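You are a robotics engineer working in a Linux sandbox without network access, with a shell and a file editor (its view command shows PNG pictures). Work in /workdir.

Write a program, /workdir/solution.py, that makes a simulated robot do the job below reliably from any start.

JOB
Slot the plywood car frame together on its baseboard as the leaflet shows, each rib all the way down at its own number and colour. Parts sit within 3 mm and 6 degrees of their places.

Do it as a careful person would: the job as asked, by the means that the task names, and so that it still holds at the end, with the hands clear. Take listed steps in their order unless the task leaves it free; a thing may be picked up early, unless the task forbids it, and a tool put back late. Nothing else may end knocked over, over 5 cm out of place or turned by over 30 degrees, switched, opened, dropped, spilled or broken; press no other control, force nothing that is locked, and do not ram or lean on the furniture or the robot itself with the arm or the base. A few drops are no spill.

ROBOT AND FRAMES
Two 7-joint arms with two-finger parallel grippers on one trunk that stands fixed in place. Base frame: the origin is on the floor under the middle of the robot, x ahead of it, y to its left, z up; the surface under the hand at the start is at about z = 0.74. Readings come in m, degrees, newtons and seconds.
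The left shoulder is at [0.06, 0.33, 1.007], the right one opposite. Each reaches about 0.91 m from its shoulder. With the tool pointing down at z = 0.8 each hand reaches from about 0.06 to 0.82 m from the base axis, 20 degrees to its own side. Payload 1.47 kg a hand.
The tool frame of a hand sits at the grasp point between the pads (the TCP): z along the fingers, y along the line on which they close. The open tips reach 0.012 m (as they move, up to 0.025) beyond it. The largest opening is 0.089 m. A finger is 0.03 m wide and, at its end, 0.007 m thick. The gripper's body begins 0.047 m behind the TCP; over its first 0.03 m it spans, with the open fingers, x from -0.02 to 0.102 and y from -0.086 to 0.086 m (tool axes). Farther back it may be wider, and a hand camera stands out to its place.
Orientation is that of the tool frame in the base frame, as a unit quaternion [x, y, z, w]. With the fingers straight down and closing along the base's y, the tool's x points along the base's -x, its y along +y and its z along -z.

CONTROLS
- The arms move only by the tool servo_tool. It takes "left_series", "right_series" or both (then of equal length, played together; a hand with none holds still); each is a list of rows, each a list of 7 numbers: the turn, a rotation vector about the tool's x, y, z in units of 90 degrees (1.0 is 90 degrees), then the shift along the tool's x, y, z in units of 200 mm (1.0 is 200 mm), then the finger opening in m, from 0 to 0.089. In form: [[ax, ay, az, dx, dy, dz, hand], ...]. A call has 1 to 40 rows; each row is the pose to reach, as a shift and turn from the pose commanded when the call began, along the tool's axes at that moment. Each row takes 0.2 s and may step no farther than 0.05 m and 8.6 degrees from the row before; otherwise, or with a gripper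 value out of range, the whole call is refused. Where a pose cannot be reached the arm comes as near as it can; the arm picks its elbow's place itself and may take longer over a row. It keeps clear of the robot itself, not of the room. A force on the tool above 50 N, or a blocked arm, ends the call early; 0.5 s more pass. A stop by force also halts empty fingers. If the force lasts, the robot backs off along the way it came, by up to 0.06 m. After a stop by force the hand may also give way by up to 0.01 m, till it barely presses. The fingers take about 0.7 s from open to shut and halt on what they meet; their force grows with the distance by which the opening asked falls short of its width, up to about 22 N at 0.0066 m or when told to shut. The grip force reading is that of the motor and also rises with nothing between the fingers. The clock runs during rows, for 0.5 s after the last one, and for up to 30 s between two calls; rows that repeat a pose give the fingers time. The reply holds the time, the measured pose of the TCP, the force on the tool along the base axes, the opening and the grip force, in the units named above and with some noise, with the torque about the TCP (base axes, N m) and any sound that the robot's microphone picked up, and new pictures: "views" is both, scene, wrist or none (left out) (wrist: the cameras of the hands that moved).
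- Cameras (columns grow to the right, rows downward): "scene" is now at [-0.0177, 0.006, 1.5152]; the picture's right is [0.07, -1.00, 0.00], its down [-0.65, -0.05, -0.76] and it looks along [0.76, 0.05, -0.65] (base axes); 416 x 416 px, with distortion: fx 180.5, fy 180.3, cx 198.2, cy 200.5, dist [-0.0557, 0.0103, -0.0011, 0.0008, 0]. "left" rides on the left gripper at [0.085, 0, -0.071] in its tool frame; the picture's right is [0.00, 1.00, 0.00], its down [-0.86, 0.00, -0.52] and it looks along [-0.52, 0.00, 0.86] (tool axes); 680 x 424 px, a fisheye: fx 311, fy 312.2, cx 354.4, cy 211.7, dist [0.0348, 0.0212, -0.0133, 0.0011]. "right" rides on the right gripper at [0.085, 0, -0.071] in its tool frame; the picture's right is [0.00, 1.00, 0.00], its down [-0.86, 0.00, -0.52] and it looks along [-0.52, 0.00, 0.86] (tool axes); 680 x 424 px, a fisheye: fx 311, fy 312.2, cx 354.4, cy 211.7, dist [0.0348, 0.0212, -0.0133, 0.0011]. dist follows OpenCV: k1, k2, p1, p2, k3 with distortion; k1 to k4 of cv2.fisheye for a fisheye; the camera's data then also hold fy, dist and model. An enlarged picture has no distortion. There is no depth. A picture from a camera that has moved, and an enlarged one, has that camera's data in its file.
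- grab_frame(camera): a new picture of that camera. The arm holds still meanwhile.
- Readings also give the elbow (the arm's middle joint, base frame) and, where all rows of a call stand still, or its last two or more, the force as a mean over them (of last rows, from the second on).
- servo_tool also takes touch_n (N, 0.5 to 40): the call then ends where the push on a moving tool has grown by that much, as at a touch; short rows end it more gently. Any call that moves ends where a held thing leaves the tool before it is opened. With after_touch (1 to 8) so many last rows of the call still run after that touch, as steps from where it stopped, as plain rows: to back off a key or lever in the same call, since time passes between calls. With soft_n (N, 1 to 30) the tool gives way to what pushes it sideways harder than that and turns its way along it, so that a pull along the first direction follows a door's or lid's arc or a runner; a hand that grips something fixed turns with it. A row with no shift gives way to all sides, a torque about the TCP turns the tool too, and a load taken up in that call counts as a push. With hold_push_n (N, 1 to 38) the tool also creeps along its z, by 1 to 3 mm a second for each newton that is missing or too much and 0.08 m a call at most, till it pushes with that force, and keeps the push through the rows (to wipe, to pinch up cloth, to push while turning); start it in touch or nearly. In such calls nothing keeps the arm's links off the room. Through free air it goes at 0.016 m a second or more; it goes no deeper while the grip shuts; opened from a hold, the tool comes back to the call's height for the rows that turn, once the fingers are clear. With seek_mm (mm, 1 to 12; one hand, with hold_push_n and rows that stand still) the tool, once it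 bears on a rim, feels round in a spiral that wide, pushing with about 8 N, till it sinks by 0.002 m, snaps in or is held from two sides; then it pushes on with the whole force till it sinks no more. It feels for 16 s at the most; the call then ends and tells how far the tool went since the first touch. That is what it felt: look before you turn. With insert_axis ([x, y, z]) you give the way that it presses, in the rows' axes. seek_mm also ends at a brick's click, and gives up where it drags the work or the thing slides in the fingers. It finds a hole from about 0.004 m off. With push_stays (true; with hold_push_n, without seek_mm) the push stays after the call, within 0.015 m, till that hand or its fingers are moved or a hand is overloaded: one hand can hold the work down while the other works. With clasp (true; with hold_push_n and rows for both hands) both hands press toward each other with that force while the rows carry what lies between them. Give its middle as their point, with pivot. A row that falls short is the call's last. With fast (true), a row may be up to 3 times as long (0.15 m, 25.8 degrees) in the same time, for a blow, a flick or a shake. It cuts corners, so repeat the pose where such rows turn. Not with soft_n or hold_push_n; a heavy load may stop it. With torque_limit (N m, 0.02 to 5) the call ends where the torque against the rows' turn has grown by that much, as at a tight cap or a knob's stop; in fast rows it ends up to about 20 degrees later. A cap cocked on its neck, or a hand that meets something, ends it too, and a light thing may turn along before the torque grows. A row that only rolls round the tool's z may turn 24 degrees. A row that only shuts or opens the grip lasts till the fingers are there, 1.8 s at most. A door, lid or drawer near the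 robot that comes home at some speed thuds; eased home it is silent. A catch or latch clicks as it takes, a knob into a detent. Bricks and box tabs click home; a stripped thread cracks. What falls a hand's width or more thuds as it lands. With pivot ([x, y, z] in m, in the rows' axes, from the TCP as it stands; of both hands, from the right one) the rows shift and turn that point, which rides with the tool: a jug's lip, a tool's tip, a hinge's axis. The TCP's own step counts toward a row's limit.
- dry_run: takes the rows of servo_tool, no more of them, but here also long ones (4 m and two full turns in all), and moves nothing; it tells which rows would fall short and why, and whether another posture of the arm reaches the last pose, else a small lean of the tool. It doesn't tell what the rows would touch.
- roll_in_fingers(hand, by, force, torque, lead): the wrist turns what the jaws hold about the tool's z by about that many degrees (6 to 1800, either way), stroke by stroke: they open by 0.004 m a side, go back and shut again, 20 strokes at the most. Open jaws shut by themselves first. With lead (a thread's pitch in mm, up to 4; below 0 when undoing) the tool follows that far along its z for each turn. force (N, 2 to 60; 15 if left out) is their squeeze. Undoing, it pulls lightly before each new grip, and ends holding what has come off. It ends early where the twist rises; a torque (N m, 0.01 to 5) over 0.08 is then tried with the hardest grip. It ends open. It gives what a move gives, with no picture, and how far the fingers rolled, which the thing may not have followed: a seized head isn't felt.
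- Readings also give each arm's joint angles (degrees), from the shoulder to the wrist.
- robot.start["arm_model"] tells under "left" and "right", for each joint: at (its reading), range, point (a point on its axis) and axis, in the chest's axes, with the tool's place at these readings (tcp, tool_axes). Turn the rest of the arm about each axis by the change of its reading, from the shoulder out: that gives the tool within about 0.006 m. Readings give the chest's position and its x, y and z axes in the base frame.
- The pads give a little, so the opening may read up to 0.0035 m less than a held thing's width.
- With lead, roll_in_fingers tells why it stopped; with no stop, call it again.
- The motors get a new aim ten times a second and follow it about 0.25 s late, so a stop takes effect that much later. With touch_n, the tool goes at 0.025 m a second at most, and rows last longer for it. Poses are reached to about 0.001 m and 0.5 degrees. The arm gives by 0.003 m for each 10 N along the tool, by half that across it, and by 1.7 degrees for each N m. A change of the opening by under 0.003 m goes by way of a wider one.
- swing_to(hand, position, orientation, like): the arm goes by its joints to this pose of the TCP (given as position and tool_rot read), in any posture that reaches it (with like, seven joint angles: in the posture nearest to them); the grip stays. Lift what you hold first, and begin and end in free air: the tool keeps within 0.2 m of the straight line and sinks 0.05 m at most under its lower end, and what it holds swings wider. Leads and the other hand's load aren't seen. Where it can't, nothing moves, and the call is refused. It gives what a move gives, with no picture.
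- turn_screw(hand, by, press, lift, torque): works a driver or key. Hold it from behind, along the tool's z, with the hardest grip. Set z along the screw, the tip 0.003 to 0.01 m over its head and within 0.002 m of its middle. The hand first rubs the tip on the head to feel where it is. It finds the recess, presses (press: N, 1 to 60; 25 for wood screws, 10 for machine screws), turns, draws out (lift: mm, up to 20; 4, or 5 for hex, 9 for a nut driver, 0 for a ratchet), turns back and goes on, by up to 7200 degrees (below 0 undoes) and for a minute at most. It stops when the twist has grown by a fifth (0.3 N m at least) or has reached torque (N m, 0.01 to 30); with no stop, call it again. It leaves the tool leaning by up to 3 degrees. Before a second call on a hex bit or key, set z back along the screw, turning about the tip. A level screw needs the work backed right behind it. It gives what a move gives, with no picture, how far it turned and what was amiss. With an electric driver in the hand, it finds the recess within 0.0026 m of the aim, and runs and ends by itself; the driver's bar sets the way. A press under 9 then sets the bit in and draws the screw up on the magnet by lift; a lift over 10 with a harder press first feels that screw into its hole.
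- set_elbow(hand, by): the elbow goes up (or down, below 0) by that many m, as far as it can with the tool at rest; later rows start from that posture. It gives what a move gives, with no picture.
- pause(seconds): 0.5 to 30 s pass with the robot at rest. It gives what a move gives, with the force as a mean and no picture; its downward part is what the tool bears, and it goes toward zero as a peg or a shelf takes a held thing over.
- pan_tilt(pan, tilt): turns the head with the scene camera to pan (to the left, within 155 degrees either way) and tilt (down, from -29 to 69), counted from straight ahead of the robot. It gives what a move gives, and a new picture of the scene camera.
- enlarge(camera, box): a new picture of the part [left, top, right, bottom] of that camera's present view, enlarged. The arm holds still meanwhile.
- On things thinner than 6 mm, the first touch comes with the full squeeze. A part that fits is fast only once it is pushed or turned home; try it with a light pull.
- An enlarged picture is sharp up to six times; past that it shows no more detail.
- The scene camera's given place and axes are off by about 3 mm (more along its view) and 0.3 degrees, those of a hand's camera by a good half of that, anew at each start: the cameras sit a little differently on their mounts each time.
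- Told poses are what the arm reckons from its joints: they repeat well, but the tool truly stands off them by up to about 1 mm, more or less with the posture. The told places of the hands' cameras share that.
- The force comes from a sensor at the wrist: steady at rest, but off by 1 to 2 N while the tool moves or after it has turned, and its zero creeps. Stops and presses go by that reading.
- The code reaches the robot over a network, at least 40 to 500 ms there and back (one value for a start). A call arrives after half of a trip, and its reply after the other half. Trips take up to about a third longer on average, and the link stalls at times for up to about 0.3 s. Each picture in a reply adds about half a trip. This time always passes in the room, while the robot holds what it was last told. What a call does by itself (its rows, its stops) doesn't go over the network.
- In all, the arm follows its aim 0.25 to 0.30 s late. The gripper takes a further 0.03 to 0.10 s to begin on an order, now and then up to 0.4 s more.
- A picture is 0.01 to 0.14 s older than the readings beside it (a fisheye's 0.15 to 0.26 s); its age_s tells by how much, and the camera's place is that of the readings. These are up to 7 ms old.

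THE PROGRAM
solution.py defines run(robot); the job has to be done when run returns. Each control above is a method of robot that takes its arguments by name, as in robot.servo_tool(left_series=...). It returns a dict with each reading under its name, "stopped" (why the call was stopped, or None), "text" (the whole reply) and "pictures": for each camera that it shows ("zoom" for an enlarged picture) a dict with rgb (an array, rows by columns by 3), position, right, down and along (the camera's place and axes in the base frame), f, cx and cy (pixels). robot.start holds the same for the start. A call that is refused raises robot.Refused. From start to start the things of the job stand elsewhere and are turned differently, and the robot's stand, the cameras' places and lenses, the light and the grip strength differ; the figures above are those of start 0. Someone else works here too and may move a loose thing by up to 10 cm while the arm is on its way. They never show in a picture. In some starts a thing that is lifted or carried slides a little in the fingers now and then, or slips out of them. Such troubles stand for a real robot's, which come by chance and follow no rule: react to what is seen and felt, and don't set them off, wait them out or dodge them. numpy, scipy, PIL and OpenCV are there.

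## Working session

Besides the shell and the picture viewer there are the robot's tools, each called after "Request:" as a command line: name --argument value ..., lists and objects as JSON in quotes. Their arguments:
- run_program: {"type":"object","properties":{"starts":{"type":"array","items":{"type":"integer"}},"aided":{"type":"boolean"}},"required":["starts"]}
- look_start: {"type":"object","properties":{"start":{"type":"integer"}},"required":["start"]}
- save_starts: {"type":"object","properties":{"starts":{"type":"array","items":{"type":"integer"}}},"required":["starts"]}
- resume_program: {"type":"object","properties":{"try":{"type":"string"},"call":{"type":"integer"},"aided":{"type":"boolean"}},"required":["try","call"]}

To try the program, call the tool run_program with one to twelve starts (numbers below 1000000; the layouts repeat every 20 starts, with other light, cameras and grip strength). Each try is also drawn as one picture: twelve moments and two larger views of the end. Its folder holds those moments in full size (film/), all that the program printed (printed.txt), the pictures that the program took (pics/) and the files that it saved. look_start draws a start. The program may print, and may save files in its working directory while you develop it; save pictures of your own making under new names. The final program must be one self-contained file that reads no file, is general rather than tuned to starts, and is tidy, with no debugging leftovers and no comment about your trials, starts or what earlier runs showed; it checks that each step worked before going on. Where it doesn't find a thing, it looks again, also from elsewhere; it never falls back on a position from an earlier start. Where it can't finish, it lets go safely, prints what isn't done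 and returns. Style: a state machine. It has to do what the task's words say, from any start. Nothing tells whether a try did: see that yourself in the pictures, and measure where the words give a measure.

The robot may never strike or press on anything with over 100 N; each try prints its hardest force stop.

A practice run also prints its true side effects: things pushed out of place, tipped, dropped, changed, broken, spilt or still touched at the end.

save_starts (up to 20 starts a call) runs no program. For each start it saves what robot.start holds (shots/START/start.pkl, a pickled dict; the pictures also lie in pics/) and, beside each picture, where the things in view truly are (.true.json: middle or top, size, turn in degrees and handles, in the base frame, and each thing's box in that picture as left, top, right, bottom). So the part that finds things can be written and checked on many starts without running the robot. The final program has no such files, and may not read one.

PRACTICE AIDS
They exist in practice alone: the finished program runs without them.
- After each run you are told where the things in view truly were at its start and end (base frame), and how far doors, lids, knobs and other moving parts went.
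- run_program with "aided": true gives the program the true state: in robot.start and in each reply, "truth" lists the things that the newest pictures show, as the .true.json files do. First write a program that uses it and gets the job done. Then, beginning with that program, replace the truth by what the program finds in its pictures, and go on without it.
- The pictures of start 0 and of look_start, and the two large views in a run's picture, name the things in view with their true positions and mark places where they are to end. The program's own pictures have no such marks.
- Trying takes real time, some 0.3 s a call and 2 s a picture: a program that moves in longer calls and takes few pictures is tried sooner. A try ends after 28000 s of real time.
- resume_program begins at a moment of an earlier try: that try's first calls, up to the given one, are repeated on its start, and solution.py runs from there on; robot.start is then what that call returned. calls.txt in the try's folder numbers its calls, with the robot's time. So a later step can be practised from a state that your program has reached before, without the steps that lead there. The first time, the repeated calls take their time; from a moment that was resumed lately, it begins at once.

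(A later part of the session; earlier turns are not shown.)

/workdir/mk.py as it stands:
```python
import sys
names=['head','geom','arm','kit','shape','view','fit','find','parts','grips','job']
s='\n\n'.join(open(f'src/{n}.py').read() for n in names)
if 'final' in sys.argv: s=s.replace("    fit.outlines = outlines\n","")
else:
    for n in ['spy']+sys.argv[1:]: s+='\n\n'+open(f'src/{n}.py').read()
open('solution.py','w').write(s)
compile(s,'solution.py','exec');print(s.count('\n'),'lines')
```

```bash
cd /workdir && cat src/head.py src/arm.py src/parts.py src/spy.py src/drop.py
```

```text
"""Slots the plywood car frame together: both side profiles, then the ribs from front to rear.

The program knows the kit (outlines, colours, seats) and finds the baseboard and every part in its
pictures. A state machine takes one part at a time: locate, grasp, lift, carry, align, insert,
release, verify. A part that is not where it was expected is searched for and taken again.

Lengths are in metres unless a name says otherwise. A part's frame has its origin in the middle of
its foot, x along it, y through its thickness and z up.
"""
import copy
import math
from collections import namedtuple
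from functools import cached_property, lru_cache
from itertools import chain, product

import cv2
import numpy as np
from scipy.spatial.transform import Rotation

MM = 0.001
TABLE_TOP = 0.74
MAT_TOP = TABLE_TOP + 12 * MM
BOARD_TOP = MAT_TOP + 20 * MM
WORK_AREA = ((0.25, 0.9), (-0.65, 0.7))

CARRY_HEIGHT = BOARD_TOP + 0.11  # of a carried part's foot
LOOK_HEIGHT = BOARD_TOP + 0.145  # of the tool, with the fingertips over everything
SWING_HEIGHT = BOARD_TOP + 0.2
MID_AIR_HEIGHT = BOARD_TOP + 0.28  # where a held part can be turned over
LIFT_SLACK = 40 * MM  # so much of a lift may slant, where the arm does not reach straight up
SPARE_REACH = (30 * MM, 15 * MM, 0.0, -10 * MM)  # at carrying height
HOVER = 14 * MM  # of a held part over the mouth of its slots
FREE_STRIDE, CARRY_STRIDE, LIFT_STRIDE, FEEL_STRIDE, PUSH_STRIDE = 45 * MM, 35 * MM, 12 * MM, 5 * MM, 2.5 * MM
OPEN_WIDE, OPEN_TO_TAKE_OVER, OPEN_TO_RELEASE = 89 * MM, 30 * MM, 18 * MM
STEEPEST_PINCH = 16.0  # degrees between a rim's normal and the line of the pads' push
MOST_TILT = 55.0  # degrees of the tool from upright, near the table
SEATING_LEANS = (-32.0, 62.0)  # degrees of the tool from upright at the seat; above 0 the camera is on top
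SCOOP_GAP, DEEPEST_SCOOP, SHOVE_RUN_UP = 2 * MM, 16 * MM, 5 * MM
ELBOW_BENDS = np.radians([30, 150])
ELBOW_ROOM = 0.51  # for elbow and wrist, to either side of the baseboard's middle
WRIST_ROOM = 0.19  # beyond the baseboard's middle, near the table
LIGHT_TOUCH, FIRM_TOUCH = 4.0, 8.0  # newtons
PUSHES = ((6.0, 0.0), (9.0, 0.0), (12.0, 1.5 * MM), (12.0, -1.5 * MM))  # newtons and offset, try after try
MOST_LEAN = 1.5 * MM  # of the side profiles, at half their height
MOST_TRIES, MOST_SHOVES = 24, 3  # for each part; after so many shoves a doubtful grip is tried

# Ways to take a part, the best first: the degrees between pads and faces (None for a grip on the rim),
# the least depth of the grip, and the pads' steepest slope in degrees.
Approach = namedtuple("Approach", "scoop depth slope", defaults=(90,))
SURE = (Approach(0, 8 * MM), Approach(15, 10 * MM), Approach(30, 11 * MM), Approach(None, 0.0),
        Approach(40, 7 * MM, 47))
DOUBTFUL = (Approach(30, 7 * MM), Approach(40, 7 * MM), Approach(50, 5 * MM))

# Where a hand takes pictures from, round a point: ahead, toward its own side, and the left hand's yaw in degrees.
BOARD_OUTLOOKS = ((0.08, 0.33, -135), (0.05, 0.06, -135), (0.0, 0.1, 0), (0.02, 0.24, 30))
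TABLE_OUTLOOKS = ((0.1, 0.36, -135), (0.05, 0.05, -135), (-0.05, 0.08, 0), (-0.05, 0.32, 0), (0.0, 0.34, 75))
NEAR_OUTLOOKS = ((-0.02, 0.07, 0), (-0.02, -0.07, 0), (0.03, 0.0, -90), (-0.02, 0.02, -135))
WIDE_OUTLOOKS = ((0.08, -0.08, -135), (-0.03, -0.14, -45), (-0.03, 0.14, 20), (0.0, 0.07, 75))

BATCH = 300  # poses that are weighed at a time
LEVELS = 75.0  # steps in which a full match of colour is stored
GRAZING = 0.06
FAINTEST_EDGE = 0.04
FAINTEST_MARK = 0.35
GOOD_FIT = 0.45
NEAR, FAR = (4.0, 2.5, 1.5, 1.0), (8.0, 6.0, 4.0, 2.5, 1.5, 1.0)  # mm within which an edge is sought, round after round


class Trouble(Exception):
    """A step did not work; the state machine may try again."""


class Stuck(Exception):
    """The job cannot be finished."""
# ---------------------------------------------------------------- arms

class Kinematics:
    """Forward and inverse kinematics of one arm, from the model that the robot gives."""

    def __init__(self, start, side):
        model = start["arm_model"][side]
        chest, axes = np.array(start["chest position"]), np.array(start["chest axes"])
        self.home = np.radians(model["at"])
        self.limits = np.radians(model["range"]) + (0.1, -0.1)
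        self.limits[3] = ELBOW_BENDS
        self.points = np.array(model["point"]) @ axes + chest
        self.axes = np.array(model["axis"]) @ axes
        self.axes /= np.linalg.norm(self.axes, axis=1)[:, None]
        self.tool = pose(np.array(model["tcp"]) @ axes + chest)
        self.tool[:3, :3] = Rotation.from_matrix((np.array(model["tool_axes"]) @ axes).T).as_matrix()
        self.middle = 0.0  # of the room for the elbow

    def forward(self, joints):
        """The tool's pose, and a point on each joint's axis with that axis."""
        links, points, axes = np.eye(4), [], []
        for point, axis, angle in zip(self.points, self.axes, joints - self.home):
            points.append(links[:3, :3] @ point + links[:3, 3])
            axes.append(links[:3, :3] @ axis)
            link = pose(turn=axis * angle)
            link[:3, 3] = point - link[:3, :3] @ point
            links = links @ link
        return links @ self.tool, np.array(points), np.array(axes)

    def inverse(self, target):
        """Joint angles with the elbow straight over the line of reach, or None if out of easy reach."""
        reach = target[:3, 3] - 0.25 * target[:3, 2] - self.points[0]
        bearing = math.atan2(reach[1], reach[0])
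        spin = (bearing - yaw_of(target) + math.pi) % (2 * math.pi) - math.pi
        sense = np.sign(self.axes[0][2])
        joints = np.array([bearing * sense, 0.4, 0.0, 1.5, 0.0, 1.0, spin * sense])
        for _ in range(40):
            tool, points, axes = self.forward(joints)
            error = np.r_[target[:3, 3] - tool[:3, 3], 0.3 * turn_of(target @ inv(tool))]
            if np.linalg.norm(error) < 1e-4:
                inside = np.all((joints > self.limits[:, 0]) & (joints < self.limits[:, 1]))
                return joints if inside and np.all(np.abs(points[3:, 1] - self.middle) < ELBOW_ROOM) else None
            jacobian = np.vstack([np.cross(axes, tool[:3, 3] - points).T, 0.3 * axes.T])
            jacobian[:, 2] = 0.0
            step = jacobian.T @ np.linalg.solve(jacobian @ jacobian.T + 1e-5 * np.eye(6), error)
            joints = joints + step * min(1.0, 0.4 / np.abs(step).max())
        return None


class Arm:
    """One arm: keeps track of its commanded pose and turns paths into rows."""

    def __init__(self, robot, side):
        self.robot, self.side = robot, side
        self.outward = 1.0 if side == "left" else -1.0
        self.kinematics = Kinematics(robot.start, side)
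        self.shoulder = self.kinematics.points[1]
        self.camera = Camera(robot.start["pictures"][side])
        self.opening = OPEN_WIDE
        self.read(robot.start)
        self.aim = self.pose.copy()

    def read(self, reply):
        self.pose = pose(reply[self.side + "_position"],
                         Rotation.from_quat(reply[self.side + "_tool_rot"]).as_rotvec())
        self.force = np.array(reply[self.side + "_wrist_force"])
        self.torque = np.array(reply[self.side + "_torque"])
        self.width = reply[self.side + "_grip_width"]
        self.joints = np.radians(reply[self.side + "_joint angles"])

    def reaches(self, *targets):
        return all(self.kinematics.inverse(target) is not None for target in targets)

    def farther(self, target, distance):
        """The pose at the same height, that much farther from the shoulder."""
        return moved(target, distance * unit((target[:3, 3] - self.shoulder) * (1.0, 1.0, 0.0)))

    def within_reach(self, target):
        """The pose, shifted toward the shoulder or away from it as far as it takes to reach it."""
        for distance in sorted(np.arange(-20, 12) * 0.015, key=abs):
            if self.reaches(self.farther(target, distance)):
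                return self.farther(target, distance)
        raise Trouble(f"the {self.side} arm cannot reach its next place")

    def hand(self):
        return hand_at(self.pose, self.width)

    def limbs(self, joints):
        """The room that the arm takes up behind the hand."""
        tool, points, _ = self.kinematics.forward(joints)
        points = [points[1], points[3], points[4], points[6] - 40 * MM * tool[:3, 2]]
        return [limb(a, b) for a, b in zip(points, points[1:])]

    def bodies(self):
        return self.hand() + self.limbs(self.joints)

    def bodies_at(self, tool, opening):
        """The room that hand and arm would take up at that tool pose, or None if it is out of reach."""
        joints = self.kinematics.inverse(tool)
        return None if joints is None else hand_at(tool, opening) + self.limbs(joints)

    def elbow_tilt(self):
        """How far the plane of upper arm and forearm leans from upright, in degrees."""
        return abs(math.degrees(math.asin(self.kinematics.forward(self.joints)[2][3][2])))

    def swing(self, target):
        """Goes by the joints, through free air, to the posture that keeps the elbow tucked in."""
        target = self.within_reach(target)
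        self.swing_as(target, self.kinematics.inverse(target))

    def swing_as(self, target, joints, splits=3):
        """Swings to the pose in a posture like that one; by halves if the whole way is refused."""
        try:
            reply = self.robot.swing_to(
                hand=self.side, position=target[:3, 3].tolist(), like=np.degrees(joints).tolist(),
                orientation=Rotation.from_matrix(target[:3, :3]).as_quat().tolist())
        except self.robot.Refused:
            if not splits:
                raise
            halfway = (self.joints + joints) / 2
            stop = self.kinematics.forward(halfway)[0]
            self.swing_as(at_height(stop, max(stop[2, 3], min(self.aim[2, 3], target[2, 3]))), halfway, splits - 1)
            self.swing_as(target, joints, splits - 1)
            return
        self.read(reply)
        self.aim = self.pose.copy() if reply["stopped"] else target.copy()
        if reply["stopped"]:
            raise Trouble(f"the {self.side} arm was stopped: {reply['stopped']}")

    def steps(self, legs):
        """The poses of the rows along straight legs, each given as (pose, longest row)."""
        poses, last = [], self.aim
        for target, stride in legs:
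            distance, angle = gap(last, target)
            count = math.ceil(max(distance / stride, angle / 7.0) - 1e-6)
            poses += [between(last, target, (k + 1) / count) for k in range(count)]
            last = target
        return poses or [last]

    def play(self, poses, **options):
        """Runs rows through the poses. Returns False if the robot stopped them early."""
        for first in range(0, len(poses), 40):
            batch, back = poses[first:first + 40], inv(self.aim)
            rows = [[*(turn_of(back @ p) / (math.pi / 2)).tolist(), *((back @ p)[:3, 3] / 0.2).tolist(),
                     self.opening] for p in batch]
            reply = self.robot.servo_tool(**{self.side + "_series": rows}, **options)
            self.read(reply)
            if reply["stopped"]:
                if "on the row's line" in reply["stopped"]:
                    self.aim = self.nearest_on([self.aim] + batch)
                else:
                    self.aim = self.pose.copy()
                return False
            self.aim = batch[-1].copy()
        return True

    def nearest_on(self, poses):
        """The pose along the rows that lies nearest to where the tool is."""
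        found = []
        for a, b in zip(poses, poses[1:]):
            line = b[:3, 3] - a[:3, 3]
            share = (self.pose[:3, 3] - a[:3, 3]) @ line / max(line @ line, 1e-12)
            found.append(between(a, b, min(1.0, max(0.0, share))))
        return min(found, key=lambda p: np.linalg.norm(p[:3, 3] - self.pose[:3, 3]))

    def move(self, *targets, stride=FREE_STRIDE, opening=None):
        """Goes through free air by way of the poses, easing into the last one."""
        if opening is not None:
            self.opening = opening
        poses = self.steps([(target, stride) for target in targets])
        before = poses[-2] if len(poses) > 1 else self.aim
        if gap(before, poses[-1])[0] > 0.012:
            poses.insert(-1, between(before, poses[-1], 0.75))
        if not self.play(poses):
            raise Trouble(f"the {self.side} arm was stopped on its way")
        distance, angle = gap(self.aim, self.pose)
        if distance > 0.003 or angle > 1.2:
            self.aim = self.pose.copy()

    def travel(self, target, opening=None):
        """Takes the empty hand up, over everything, and down to the pose."""
        if np.allclose(self.aim, target, atol=0.003) and opening in (None, self.opening):
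            return
        up = at_height(self.aim, max(self.aim[2, 3], LOOK_HEIGHT))
        if gap(up, target)[1] > 50 or self.elbow_tilt() > 6:
            if self.aim[2, 3] < SWING_HEIGHT - 5 * MM:
                self.move(up, self.within_reach(at_height(up, SWING_HEIGHT)))
            self.swing(at_height(target, SWING_HEIGHT))
            up = self.aim
        self.move(up, at_height(target, max(target[2, 3], LOOK_HEIGHT)), target, opening=opening)

    def feel(self, legs, force):
        """Goes along the legs till the push grows by that force. Returns True at a touch."""
        return not self.play(self.steps(legs), touch_n=force)

    def grip(self, opening):
        self.opening = opening
        self.play([self.aim])
# ---------------------------------------------------------------- parts

class Part(Body):
    """A piece of the frame.

    seat is its pose on the baseboard. Coming down, it meets its slots at the height entry over that, and it can
    catch on an edge down to the height catch. turns are the turns that leave it the same, flips those that are hard
    to tell by its colours, and holders the places along it where it stands between blocks.
    """

    def __init__(self, name, shape, seat, entry):
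        super().__init__(shape)
        self.name, self.seat, self.entry = name, seat, entry
        self.home = None  # where it last stood on the mat

    def ways_round(self, board):
        """The poses that put the part where it is, the one nearest to its seat's bearing first."""
        seat = board.pose @ self.seat
        return sorted((self.pose @ turn for turn in self.turns), key=lambda place: gap(place, seat)[1])

    def is_seated(self, board):
        distance, angle = gap(self.ways_round(board)[0], board.pose @ self.seat)
        return distance < 2.2 * MM and angle < 5.0

    def lowest(self, place):
        return apply(place, self.shape.skin)[:, 2].min()

    def over_all(self, tool, grip):
        """The tool pose, raised or lowered so that the hand and the part in that grip pass over everything."""
        return raised(tool, CARRY_HEIGHT - min(self.lowest(tool @ inv(grip.tool)), tool[2, 3] - 30 * MM))


class Profile(Part):
    catch, turns, holders = GROOVE_DEPTH, (np.eye(4),), (-110 * MM, 110 * MM)
    flips = (np.eye(4), HALF_TURN, *(pose(UP * 0.09, axis * math.pi) for axis in (ALONG, ACROSS)))

    def __init__(self, name, groove):
        super().__init__(f"{name} side profile", plywood(profile_outline(), 5 * MM),
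                         level(groove, 0.0, -GROOVE_DEPTH, -math.pi / 2), GROOVE_DEPTH)


class Rib(Part):
    catch, turns, holders = 16.5 * MM, (np.eye(4), HALF_TURN), (0.0,)
    flips = (np.eye(4),)

    def __init__(self, colour, station):
        mouth = max(z for x, z in profile_outline() if abs(x + station) < PLY)
        super().__init__(f"{colour} rib", plywood(rib_outline(colour), 3 * MM, colour), level(0.0, station, 0.0),
                         mouth - GROOVE_DEPTH)


class Seated(Body):
    """A part that is in its place, and so moves with the baseboard."""

    def __init__(self, part, board):
        self.part, self.board = part, board
        super().__init__(part.shape, board.pose @ part.seat)

    @property
    def pose(self):
        return self.board.pose @ self.on_board

    @pose.setter
    def pose(self, place):
        self.on_board = inv(self.board.pose) @ place

    def offset(self, point):
        """How far that point of it is from where it belongs, along the baseboard's axes."""
        return apply(self.on_board, point) - apply(self.part.seat, point)


def kit_parts():
    """The parts in the leaflet's order."""
    return [Profile("first", -GROOVE_X), Profile("second", GROOVE_X), *map(Rib, COLOURS, STATIONS)]
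# ==== dev only
import pickle,time
def slim(r): return {k:({n:{a:b for a,b in p.items() if a!='rgb'} for n,p in v.items()} if k=='pictures' else v) for k,v in r.items()}
class Spy:
    def __init__(s,robot):
        s.robot=robot;s.start=robot.start;s.last=robot.start;s.Refused=robot.Refused;s.known={};s.log=[];s.n=0;s.notes=[]
        s.see(robot.start.get('truth',[]))
    def see(s,truth):
        pr=[e for e in truth if 'side' in e['name']]
        if len(pr)==2: s.known['prof']=pr
        elif pr and 'prof' in s.known:
            k=int(np.argmin([np.linalg.norm(np.array(pr[0]['centre'])-e['centre']) for e in s.known['prof']]));s.known['prof']=list(s.known['prof']);s.known['prof'][k]=pr[0]
        for e in truth: s.known[e['name'].replace(' taped','')]=e
    def __getattr__(s,n):
        def call(**kw):
            s.n+=1
            if s.n>1100: raise SystemExit('too long')
            try: r=getattr(s.robot,n)(**kw)
            except s.Refused as e: s.n-=1;print('   REFUSED',n,{a:np.round(b,2).tolist() for a,b in kw.items() if a in('position','like')});raise
            s.log.append((n,kw,slim(r)))
            if 'clock' in r: s.last=r
            if 'truth' in r: s.see(r['truth'])
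            if r.get('stopped') and 'as was asked' not in r['stopped']: print('   STOP',s.n,r['clock'],r['stopped'][11:70])
            if 'fell short' in r['text'] or 'would meet' in r['text']: print('   SHORT',s.n,[l for l in r['text'].split('\n') if 'short' in l or 'would meet' in l][0][:120])
            return r
        return call
def f1(a): return '['+' '.join('%.1f'%x for x in a)+']'
def off(spy,b):
    if b.pose is None: return 'None'
    n=getattr(b,'name','grooved baseboard');c=apply(b.pose,b.shape.middle)
    e=min(spy.known['prof'],key=lambda e:np.linalg.norm(c-e['centre'])) if 'profile' in n and 'prof' in spy.known else spy.known.get(n)
    if e is None: return f1(c*1e3)
    y=(math.degrees(yaw_of(b.pose))-e.get('yaw',0)+(45 if n[0:3]=='gro' else 90))%(90 if n[0:3]=='gro' else 180)-(45 if n[0:3]=='gro' else 90)
    return f1([*(c-e['centre'])*1e3,y,math.degrees(math.acos(min(1,b.pose[2,2])))-e.get('tilt',0)])
_settle=settle;SHARES=[]
def settle(*a,**k):
    r=_settle(*a,**k);SHARES.append(r);return r
def run(robot):
    spy=Spy(robot);job=Job(spy);out=open('dev.txt','w');job.spy=spy
    def wrap(name):
        f=getattr(job,name)
        def g(*a):
            SHARES.clear();p=job.todo[0] if job.todo else None;r='EXC';n0=spy.n
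            try:
                r=f(*a);return r
            finally:
                a=job.arm;line=f"{n0}-{spy.n} {spy.last['clock']:.0f}s {name}>{getattr(r,'__name__',r)} {p.name.split()[0] if p else ''} {a.side[0]} sh{np.round(SHARES[-6:],2).tolist()}"
                if p and name in('locate','search','align','verify','hand_over','inspect'): line+=f' part{off(spy,p)}'
                if name in('survey','align','verify','follow_board'): line+=f' board{off(spy,job.board)}'
                if name in('align','verify','straighten') and job.profiles: line+=f' prof{f1(job.profile_offset()*1e3)}'
                if name=='survey': line+=''.join(f'\n   {q.name} {off(spy,q)}' for q in job.todo)+''.join(f'\n   cam {f1(c.pose[:3,3]*1e3)} {f1(np.degrees(turn_of(c.pose)))} {c.white}' for c in(job.arms[0].camera,job.arms[1].camera,job.head_camera))
                if name=='grasp' and job.grip is not None: G=job.grip.tool;line+=f' w={a.width*1e3:.1f}/{job.grip.width*1e3:.0f} at={G[0,3]*1e3:.0f},{G[2,3]*1e3:.0f} d={job.grip.depth*1e3:.0f} sc={gap(G,job.grip.entry)[1]:.0f} lean={math.degrees(math.acos(min(1,-G[2,2]))):.0f} z={f1(a.pose[:3,2])}'+(' RELAY' if job.relay else '')
                if name in('lift','carry','hand_over'): line+=f' w={a.width*1e3:.1f}'
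                if name=='insert': line+=f' short={1e3*(a.pose[2,3]-job.seated_tool()[2,3]):.1f} F={a.force}'
                if name=='verify' and p.pose is not None: d=inv(job.board.pose@p.seat)@p.ways_round(job.board)[0];line+=f' seat{f1(d[:3,3]*1e3)}{f1(np.degrees(turn_of(d)))}'
                out.write(line+'\n');out.flush()
                spy.notes.append(dict(n0=n0,n=spy.n,state=name,next=getattr(r,'__name__',r),part=p and p.name,arm=a.side,board=job.board.pose,todo={q.name:q.pose for q in job.todo+job.__dict__.get('left',[])},done={q.part.name:q.on_board for q in job.done},holders=[h.pose for h in job.holders],cams=[(c.pose,c.white) for c in(job.arms[0].camera,job.arms[1].camera,job.head_camera)],truth=dict(spy.known),grip=job.grip and job.grip.tool))
        g.__name__=name;setattr(job,name,g)
    for name in STATES:
        if hasattr(job,name): wrap(name)
    if 'HOOK' in globals(): HOOK(job,spy)
    import builtins;pr=builtins.print
    globals()['print']=lambda *a:(out.write(' '.join(map(str,a))+'\n'),None if 'in its place' in str(a[0]) or 'HOOK' in globals() and 'frame' not in str(a[0]) and 'RESULT' not in str(a[0]) else pr(*a))
    try: job.run()
    finally:
        if type(robot).__name__!='R':
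            import gzip
            with gzip.open('notes.pkl.gz','wb') as f: pickle.dump(spy.notes,f)
            with gzip.open('log.pkl.gz','wb') as f: pickle.dump((slim(robot.start),[(n,kw,slim(r)) for n,kw,r in spy.log]),f)
STATES='survey locate search grasp lift carry align follow_board insert release verify recover put_back finish give_up straighten hand_over shove inspect'.split()
DROP_PROFILES=0.35;DROP_RIBS=1.0;DIRECT_ONLY=False
def HOOK(job,spy):
    rng=np.random.default_rng(int(spy.start['pictures']['left']['rgb'].sum()))
    chosen={p.name for p in job.todo if rng.random()<(DROP_RIBS if isinstance(p,Rib) else DROP_PROFILES)};res=[];job.left=[]
    lift0=job.lift
    def lift():
        p,arm=job.part,job.arm
        if p.name not in chosen or job.relay or job.tries>1: return lift0()
        chosen.discard(p.name);out=backed_off(arm.aim,.014);top=job.carrying(out)
        if rng.random()<.5:
            poses=arm.steps([(out,LIFT_STRIDE),(top,LIFT_STRIDE)]);k=int(rng.integers(5,len(poses)));poses=(poses+[poses[-1]]*3)[:k+3]
        else:
            arm.move(out,top,stride=LIFT_STRIDE);seat=job.board.pose@p.seat@job.grip.tool
            poses=arm.steps([(job.carrying(seat),CARRY_STRIDE)]);k=int(rng.integers(0,4));poses=(poses+[poses[-1]]*3)[:k+3]
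        back=inv(arm.aim)
        rows=[[*(turn_of(back@q)/(math.pi/2)).tolist(),*((back@q)[:3,3]/.2).tolist(),0.0 if i<k else .012] for i,q in enumerate(poses)]
        r=spy.servo_tool(**{arm.side+'_series':rows});arm.read(r);arm.aim=arm.pose.copy();arm.opening=0.0;spy.pause(seconds=1)
        res.append(p.name[:3]);raise Trouble('DROPPED')
    lift.__name__='lift';job.lift=lift
    if DIRECT_ONLY: Planner.relayed=lambda *a:None;job.look_everywhere=lambda:(_ for _ in()).throw(Stuck('not found'))
    B=Job.bodies.fget;Job.bodies=property(lambda s:B(s)+[q for q in s.left if q.pose is not None])
    O=Job.profile_offset;Job.profile_offset=lambda s,*a:O(s,*a) if s.profiles else np.zeros(3)
    def run():
        state=job.survey
        while state is not None:
            try: state=state()
            except (Trouble,spy.Refused) as t: print(f'Trouble: {t}.');state=job.recover
            except Stuck as t:
                print(f'SKIP {job.part.name}: {t}');res.append('X'+job.part.name[:3]+':'+str(t)[-22:][:9].strip())
                try:
                    if job.holding: job.put_back()
                except (Trouble,spy.Refused): job.holding=False
                job.left.append(job.todo.pop(0));job.tries=job.misses=job.shoves=0;job.failed=[];job.shoved=np.zeros(3);state=job.locate if job.todo else job.finish
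        print('RESULT',*res)
    job.run=run
```

```bash
cd /workdir && python mk.py && (time timeout 550 python mock1.py 0 4 13 2>&1 | tail -30)
```

```text
2003 lines
The frame is complete.
[['second', 'r', 'z=[0.0', '0.6', '-0.8]'], ['red', 'l', 'z=[0.2', '-0.0', '-1.0]'], ['teal', 'r', 'z=[0.3', '-0.0', '-1.0]'], ['purple', 'r', 'z=[0.5', '-0.0', '-0.9]']]
0 0.6 0.105 t 348 calls 299
   far right [ 0.632 -0.291  0.919] 247
The frame is complete.
[['second', 'r', 'z=[0.0', '0.6', '-0.8]'], ['red', 'l', 'z=[0.3', '-0.0', '-1.0]'], ['yellow', 'r', 'z=[0.2', '-0.0', '-1.0]'], ['teal', 'r', 'z=[0.4', '-0.0', '-0.9]'], ['purple', 'r', 'z=[0.7', '0.0', '-0.7]']]
4 0.6 0.155 t 349 calls 299
The frame is complete.
[['second', 'r', 'z=[0.0', '0.5', '-0.9]'], ['red', 'l', 'z=[-0.3', '-0.0', '-1.0]'], ['teal', 'r', 'z=[0.3', '-0.0', '-1.0]'], ['purple', 'r', 'z=[0.6', '-0.0', '-0.8]']]
13 0.55 0.155 t 348 calls 299
real	0m37.428s
user	0m36.981s
sys	0m0.446s
```

```bash
cd /workdir && cat src/geom.py src/kit.py src/shape.py
```

```text
# ---------------------------------------------------------------- poses

ALONG, ACROSS, UP = np.eye(3)


def unit(vectors):
    return vectors / np.maximum(np.linalg.norm(vectors, axis=-1, keepdims=True), 1e-12)


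def pose(position=(0.0, 0.0, 0.0), turn=(0.0, 0.0, 0.0)):
    """A 4 x 4 pose from a position and a rotation vector in radians."""
    matrix = np.eye(4)
    matrix[:3, :3] = cv2.Rodrigues(np.asarray(turn, float))[0]
    matrix[:3, 3] = position
    return matrix


def level(x, y, z, yaw=0.0):
    return pose((x, y, z), (0.0, 0.0, yaw))


HALF_TURN = level(0.0, 0.0, 0.0, math.pi)


def inv(matrix):
    result = np.eye(4)
    result[:3, :3] = matrix[:3, :3].T
    result[:3, 3] = -matrix[:3, :3].T @ matrix[:3, 3]
    return result


def apply(matrix, points):
    return np.asarray(points, float) @ matrix[:3, :3].T + matrix[:3, 3]


def moved(matrix, shift):
    """The pose shifted along the base axes."""
    return pose(shift) @ matrix


def raised(matrix, height):
    return moved(matrix, (0.0, 0.0, height))


def at_height(matrix, z):
    return raised(matrix, z - matrix[2, 3])


def placed(matrix, position):
    return moved(matrix, position - matrix[:3, 3])


def backed_off(tool, distance):
    """The tool pose, drawn back as steeply as it can be without moving across its pads."""
    closing = tool[:3, 1]
    return moved(tool, distance * unit(UP - closing * closing[2] - 0.02 * tool[:3, 2]))


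def turn_of(matrix):
    return Rotation.from_matrix(matrix[:3, :3]).as_rotvec()


def yaw_of(matrix):
    return math.atan2(matrix[1, 0], matrix[0, 0])


def gap(a, b):
    """Distance (m) and angle (degrees) between two poses."""
    return np.linalg.norm(a[:3, 3] - b[:3, 3]), math.degrees(np.linalg.norm(turn_of(inv(a) @ b)))


def between(a, b, share):
    result = a @ pose(turn=turn_of(inv(a) @ b) * share)
    result[:3, 3] = a[:3, 3] + share * (b[:3, 3] - a[:3, 3])
    return result


def pointing_down(position, yaw_deg, lean_deg=0.0):
    """A tool pose with the fingers down.

    At yaw 0 the camera is on the far side of the hand. A lean tips the wrist away from the camera.
    """
    return (pose(position, (0.0, 0.0, math.radians(yaw_deg)))
            @ pose(turn=(0.0, -math.radians(lean_deg), 0.0)) @ pose(turn=(math.pi, 0.0, 0.0)))
# ---------------------------------------------------------------- the kit

COLOURS = ("red", "orange", "yellow", "green", "teal", "blue", "purple", "black")
PLY = 6 * MM
GROOVE_X, GROOVE_DEPTH = 34 * MM, 8 * MM
STATIONS, PITCH = np.arange(-140, 141, 40) * MM, 40 * MM
SLOT_FLOOR, HALF_PROFILE = 28 * MM, 50 * MM  # heights on a side profile
DOT_X, DOT_RADIUS = -78.5 * MM, 5.3 * MM
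HOLDER_MM = (28, 20, 0, 12)  # the blocks between which a part stands: length, thickness, foot and top
MAT_MM = (300, 820, -30, -2.7)  # the mat that carries them, less the gap that the hands keep from things
TAPE_HALF, TAPE_DROP = 13.5 * MM, 11 * MM

# The upper half-outline of each rib in mm, from its side to its crown.
RIB_SHOULDERS = {
    "red": [(54, 29), (51, 37), (44, 42.4), (34, 45.3), (17, 47)],
    "orange": [(62, 39), (59, 47), (52, 52.2), (34, 55.3), (17, 57)],
    "yellow": [(65, 44), (62, 52), (55, 57.4), (34, 63.2), (17, 65)],
    "green": [(66, 44), (63, 52), (54, 59.2), (45, 82), (39, 86.5), (17, 89)],
    "teal": [(67, 44), (64, 52), (55, 59.2), (45, 89), (39, 93.5), (17, 96)],
    "blue": [(68, 44), (65, 52), (56, 59.2), (45, 83), (39, 87.5), (17, 90)],
    "purple": [(66, 44), (63, 52), (54, 59.2), (45, 68), (39, 72.7), (17, 75)],
    "black": [(58, 44), (55, 52), (48, 57.4), (34, 62.3), (17, 64)],
}
# The top line of a side profile in mm, from its front to its rear, before the slots are cut.
PROFILE_TOP = [(165, 34), (159, 44), (145.25, 50.5), (134.75, 54.7), (105.25, 62), (94.75, 65), (65.25, 70.5),
               (54.75, 74.5), (25.25, 91), (14.75, 95.5), (-14.75, 100.5), (-25.25, 101), (-54.75, 97),
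               (-65.25, 94), (-94.75, 82.5), (-105.25, 79.5), (-134.75, 71), (-145.25, 68), (-159, 63.3), (-165, 53)]

# How each surface looks beside the white of the baseboard, in natural logarithms: red over green,
# blue over green, and the least and the most brightness.
SURFACES = {
    "red": (0.92, -0.03, -1.4, 0.2), "orange": (0.55, -0.84, -1.1, 0.3), "yellow": (0.13, -1.3, -0.9, 0.4),
    "green": (-0.66, -0.57, -1.5, 0.2), "teal": (-0.98, 0.03, -1.2, 0.2), "blue": (-0.38, 0.63, -1.3, 0.2),
    "purple": (0.5, 0.82, -1.3, 0.2), "black": (0.0, 0.03, -1.2, -0.55), "white": (0.0, 0.0, -0.55, 0.5),
    "rim": (0.19, -0.12, -1.6, -0.45), "wood": (0.15, -0.31, -1.7, 0.1), "lit wood": (0.12, -0.24, 0.1, 0.6),
    "mat": (-0.115, -0.02, -1.6, 0.0),
}
RIM, LIT_WOOD = map(list(SURFACES).index, ("rim", "lit wood"))


def rib_outline(colour):
    shoulder = RIB_SHOULDERS[colour]
    side = shoulder[0][0]
    half = [(28.75, 0), (30.75, 3.5), (30.75, 20), (37.25, 20), (37.25, 3.5), (39.25, 0),
            (side - 5, 0), (side, 12)] + shoulder
    return np.array(half + [(-x, z) for x, z in reversed(half)]) * MM


def profile_outline():
    points, floor = [(-165, 1.5), (-163.5, 0), (163.5, 0), (165, 1.5)] + PROFILE_TOP[:2], SLOT_FLOOR / MM
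    for (x0, z0), (x1, z1) in zip(PROFILE_TOP[2:-2:2], PROFILE_TOP[3:-2:2]):
        points += [(x0, z0), (x0 - 2, z0 - 3), (x0 - 2, floor), (x1 + 2, floor), (x1 + 2, z1 - 3), (x1, z1)]
    return np.array(points + PROFILE_TOP[-2:]) * MM
# ---------------------------------------------------------------- shapes

# What an edge looks like: how much the step in red, green and blue toward its first face counts,
# and how much any step in brightness counts.
WOOD_OUTLINE, RIM_OUTLINE, WOOD_TO_RIM, WHITE_OUTLINE, MARK_OUTLINE = range(5)
EDGE_LOOKS = np.array([(1.2, 0.0, -1.2, 0.4), (0.9, -0.3, -0.9, 0.6), (0.5, 0.5, 0.0, 0.0),
                       (0.0, 0.3, 0.7, 0.0), (0.0, 0.0, 0.0, 1.0)])


def spread(a, b, spacing, margin=0.0):
    """Points along a line, about that far apart and clear of its ends."""
    a, b = np.asarray(a, float), np.asarray(b, float)
    length = np.linalg.norm(b - a)
    count = max(1, round((length - 2 * margin) / spacing))
    shares = (margin + (np.arange(count) + 0.5) / count * (length - 2 * margin)) / length
    return a + shares[:, None] * (b - a)


class Shape:
    """A flat piece: an anticlockwise outline in its x-z plane, with a thickness along its y."""

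    def __init__(self, outline, thickness):
        self.outline = np.asarray(outline, float)
        low, high = self.outline.min(0), self.outline.max(0)
        self.low = np.array([low[0], -thickness / 2, low[1]])
        self.high = np.array([high[0], thickness / 2, high[1]])
        self.middle = (self.low + self.high) / 2
        self.corner = low - 20 * MM
        cells = np.zeros(np.ceil((high - low) / MM + 41).astype(int)[::-1] * 2, np.uint8)
        cv2.fillPoly(cells, [np.round((self.outline - self.corner) / MM * 32).astype(np.int32)], 1, shift=4)
        self.signed = (cv2.distanceTransform(1 - cells, cv2.DIST_L2, 5)
                       - cv2.distanceTransform(cells, cv2.DIST_L2, 5) * (cells > 0) + 0.75 * cells) * MM / 2
        self.edges = np.zeros((0, 21))
        self.patches = np.zeros((0, 8))
        self.marks = []
        self.silhouette = None  # points just inside and just outside the outline
        rim = np.vstack([spread(a, b, 4 * MM) for a, b, _, _ in self.sides()])
        self.skin = np.vstack([rim + ACROSS * thickness / 2, rim - ACROSS * thickness / 2])

    def distance(self, points):
        """How far points in the shape's frame lie outside it; below 0 inside."""
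        cell = np.round((points[..., ::2] - self.corner) / MM * 2)
        inside = np.clip(cell, 0, np.array(self.signed.shape[::-1]) - 1)
        flat = (self.signed[inside[..., 1].astype(int), inside[..., 0].astype(int)]
                + np.abs(cell - inside).max(-1) * MM / 2)
        return np.maximum(flat, np.abs(points[..., 1]) - self.high[1])

    def hides(self, eye, points, margin):
        """Which of the points the shape, grown by the margin, hides from the eye."""
        rays = points - eye
        rays = np.where(np.abs(rays) < 1e-9, 1e-9, rays)
        a, b = (self.low - margin - eye) / rays, (self.high + margin - eye) / rays
        enter, leave = np.maximum(np.minimum(a, b).max(1), 0.0), np.minimum(np.maximum(a, b).min(1), 1.0)
        hidden = enter < leave
        shares = enter[hidden, None] + (leave - enter)[hidden, None] * np.linspace(0.03, 0.97, 9)
        hidden[hidden] = (self.distance(eye + shares[..., None] * rays[hidden, None]) < margin).any(1)
        return hidden

    def add_edge(self, points, first, second, into_first, into_second, looks):
        """An edge between two faces, given by their normals and the ways from the edge into them.

        looks is its appearance where the first face shows, where the second does, and where both do.
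        """
        columns = [np.broadcast_to(column, points.shape)
                   for column in (points, np.cross(first, into_first), first, second, into_first, into_second, looks)]
        self.edges = np.vstack([self.edges, np.hstack(columns)])

    def add_patches(self, points, normal, surface, weight):
        """Points that show that surface, and how much each counts in recognising the shape."""
        points = np.reshape(points, (-1, 3))
        rest = np.tile([*normal, list(SURFACES).index(surface), weight], (len(points), 1))
        self.patches = np.vstack([self.patches, np.hstack([points, rest])])

    def sides(self):
        """The facets of the rim: start, end, direction and outward normal."""
        corners = np.insert(self.outline, 1, 0.0, axis=1)
        for a, b in zip(corners, np.roll(corners, -1, axis=0)):
            along = unit(b - a)
            yield a, b, along, np.array([along[2], 0.0, -along[0]])


class Body:
    """A shape at a pose in the room."""

    def __init__(self, shape, place=None):
        self.shape, self.pose = shape, place

    @property
    def skin(self):
        return apply(self.pose, self.shape.skin)

    def distance(self, points):
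        return self.shape.distance(apply(inv(self.pose), points))


def apart(bodies, others, margin):
    """Whether each of the bodies keeps that far from each of the others."""
    for group, points in ((bodies, [other.skin for other in others]), (others, [body.skin for body in bodies])):
        points = np.vstack(points)
        for body in group:
            local = apply(inv(body.pose), points)
            near = np.all((local > body.shape.low - margin) & (local < body.shape.high + margin), axis=1)
            if np.any(body.shape.distance(local[near]) < margin):
                return False
    return True


@lru_cache
def block(length_mm, thickness_mm, low_mm, high_mm):
    half = length_mm / 2
    return Shape(np.array([(-half, low_mm), (half, low_mm), (half, high_mm), (-half, high_mm)]) * MM, thickness_mm * MM)


def plywood(outline, spacing, tape=None):
    """A rib with tape of that colour over its crown, or a side profile."""
    shape = Shape(outline, PLY)
    height, sides = shape.high[2], list(shape.sides())
    for (a, b, along, normal), (_, _, next_along, next_normal) in zip(sides, sides[1:] + sides[:1]):
        points = spread(a, b, spacing, 0.8 * MM)
        points = points[(np.abs(points[:, 0]) > TAPE_HALF + MM) | (points[:, 2] < height - MM) | (tape is None)]
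        for way in (ACROSS, -ACROSS):
            shape.add_edge(points + way * PLY / 2, way, normal, -normal, -way,
                           (WOOD_OUTLINE, RIM_OUTLINE, WOOD_TO_RIM))
        if next_along @ normal < 0:
            shape.add_edge(spread(b - ACROSS * PLY / 2, b + ACROSS * PLY / 2, 1.5 * MM, 0.8 * MM), normal,
                           next_normal, -along, next_along, (RIM_OUTLINE, RIM_OUTLINE, -1))
        if len(points) > 1 and shape.distance(points + normal * 9 * MM).min() > 5 * MM:
            shape.add_patches(points[1::3] if len(points) > 3 else points.mean(0), normal, "rim", 1.0)
            if tape is None and normal[2] > 0.8:
                shape.marks.append(("rim", points.mean(0)))
    grid = np.stack(np.meshgrid(np.linspace(shape.low[0] + 6 * MM, shape.high[0] - 6 * MM, 6 if tape else 9), 0.0,
                                np.linspace(14 * MM, height - 16 * MM, 3)), -1).reshape(-1, 3)
    for way in (ACROSS, -ACROSS):
        shape.add_patches(grid[shape.distance(grid) < -2.5 * MM] + way * PLY / 2, way, "wood", 0.5)
    ring = np.insert(cv2.convexHull(outline.astype(np.float32))[:, 0].astype(float), 1, 0.0, axis=1)
    ring = np.vstack([spread(a, b, MM) for a, b in zip(ring, np.roll(ring, -1, axis=0))])
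    ring = ring[np.linspace(0, len(ring), 20, endpoint=False).astype(int)]
    outward = unit((ring - shape.middle) / (shape.high - shape.low) ** 2)
    inside = np.vstack([ring - outward * 7 * MM, (ring[::2] + shape.middle) / 2])
    shape.silhouette = inside[shape.distance(inside) < -2 * MM], ring + outward * 7 * MM
    if tape:
        ends = np.array([(-1.0, 0.0, 0.0), (1.0, 0.0, 0.0)])
        strip = spread(*(ends * TAPE_HALF + UP * height), 9 * MM)
        shape.add_patches(strip, UP, tape, 2.0)
        shape.marks.append((tape, UP * height))
        for way in (ACROSS, -ACROSS):
            shape.add_patches(strip + way * PLY / 2 - UP * TAPE_DROP / 2, way, tape, 2.0)
    return shape


def baseboard():
    half_width, half_length, height = 88 * MM, 190 * MM, 20 * MM
    shape = Shape([(-half_width, -height), (half_width, -height), (half_width, 0), (-half_width, 0)], 2 * half_length)
    corners = np.array([(-1, -1, 0), (1, -1, 0), (1, 1, 0), (-1, 1, 0)]) * (half_width, half_length, 0.0)
    for a, b in zip(corners, np.roll(corners, -1, axis=0)):
        outward = np.cross(unit(b - a), UP)
        shape.add_edge(spread(a, b, 5 * MM, 3 * MM), UP, outward, -outward, -UP, (WHITE_OUTLINE, -1, WHITE_OUTLINE))
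        shape.add_patches(spread(a, b, 40 * MM) - outward * 4 * MM, UP, "white", 0.5)
    angles = np.linspace(0, 2 * math.pi, 10, endpoint=False)
    ring = np.c_[np.cos(angles), np.sin(angles), np.zeros(10)]
    for colour, station in zip(COLOURS, STATIONS):
        dot = np.array([DOT_X, station, 0.0])
        shape.add_edge(dot + ring * DOT_RADIUS, UP, UP, ring, -ring, (-1, -1, WHITE_OUTLINE))
        shape.add_patches(dot, UP, colour, 2.0)
        shape.marks.append((colour, dot))
    return shape


@lru_cache
def gripper(opening_mm):
    """The room that the hand takes up, as (shape, pose in the tool frame)."""
    pad, tip = opening_mm / 2, fingertip(opening_mm * MM) / MM
    finger = [(pad, tip), (pad, tip - 40), (0, -42), (0, -70), (pad + 16, -70), (pad + 16, tip - 42),
              (pad + 8, tip - 38), (pad + 7, tip)]
    link = [(pad + 4, tip - 6), (pad + 4, -70), (pad / 2 + 58, -70), (pad + 44, tip - 58), (pad + 30, tip - 57),
            (pad + 14, tip - 27), (pad + 9, tip - 6)]
    pieces = [(Shape(np.array(outline) * MM, width * MM), pose(turn=UP * way * math.pi / 2))
              for outline, width in ((finger, 31), (link, 17)) for way in (1, -1)]
    body = [(-45, -250), (45, -250), (45, -160), (105, -160), (105, -85), (38, -75), (38, -47), (-38, -47), (-45, -160)]
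    return pieces + [(Shape(np.array(body) * MM, 104 * MM), np.eye(4))]


def fingertip(opening):
    """How far the fingertips reach beyond the tool's point. The fingers swing on links."""
    return math.sqrt((55 * MM) ** 2 - (opening / 2 - 9 * MM) ** 2) - 30 * MM


def hand_at(tool, opening):
    return [Body(shape, tool @ place) for shape, place in gripper(round(max(opening, 0.0) / MM))]


def limb(a, b):
    """The room that a link of the arm takes up between two points."""
    turn = Rotation.align_vectors([b - a], [UP])[0].as_rotvec()
    return Body(block(125, 125, -55, round(np.linalg.norm(b - a) / MM) + 55), pose(a, turn))
```

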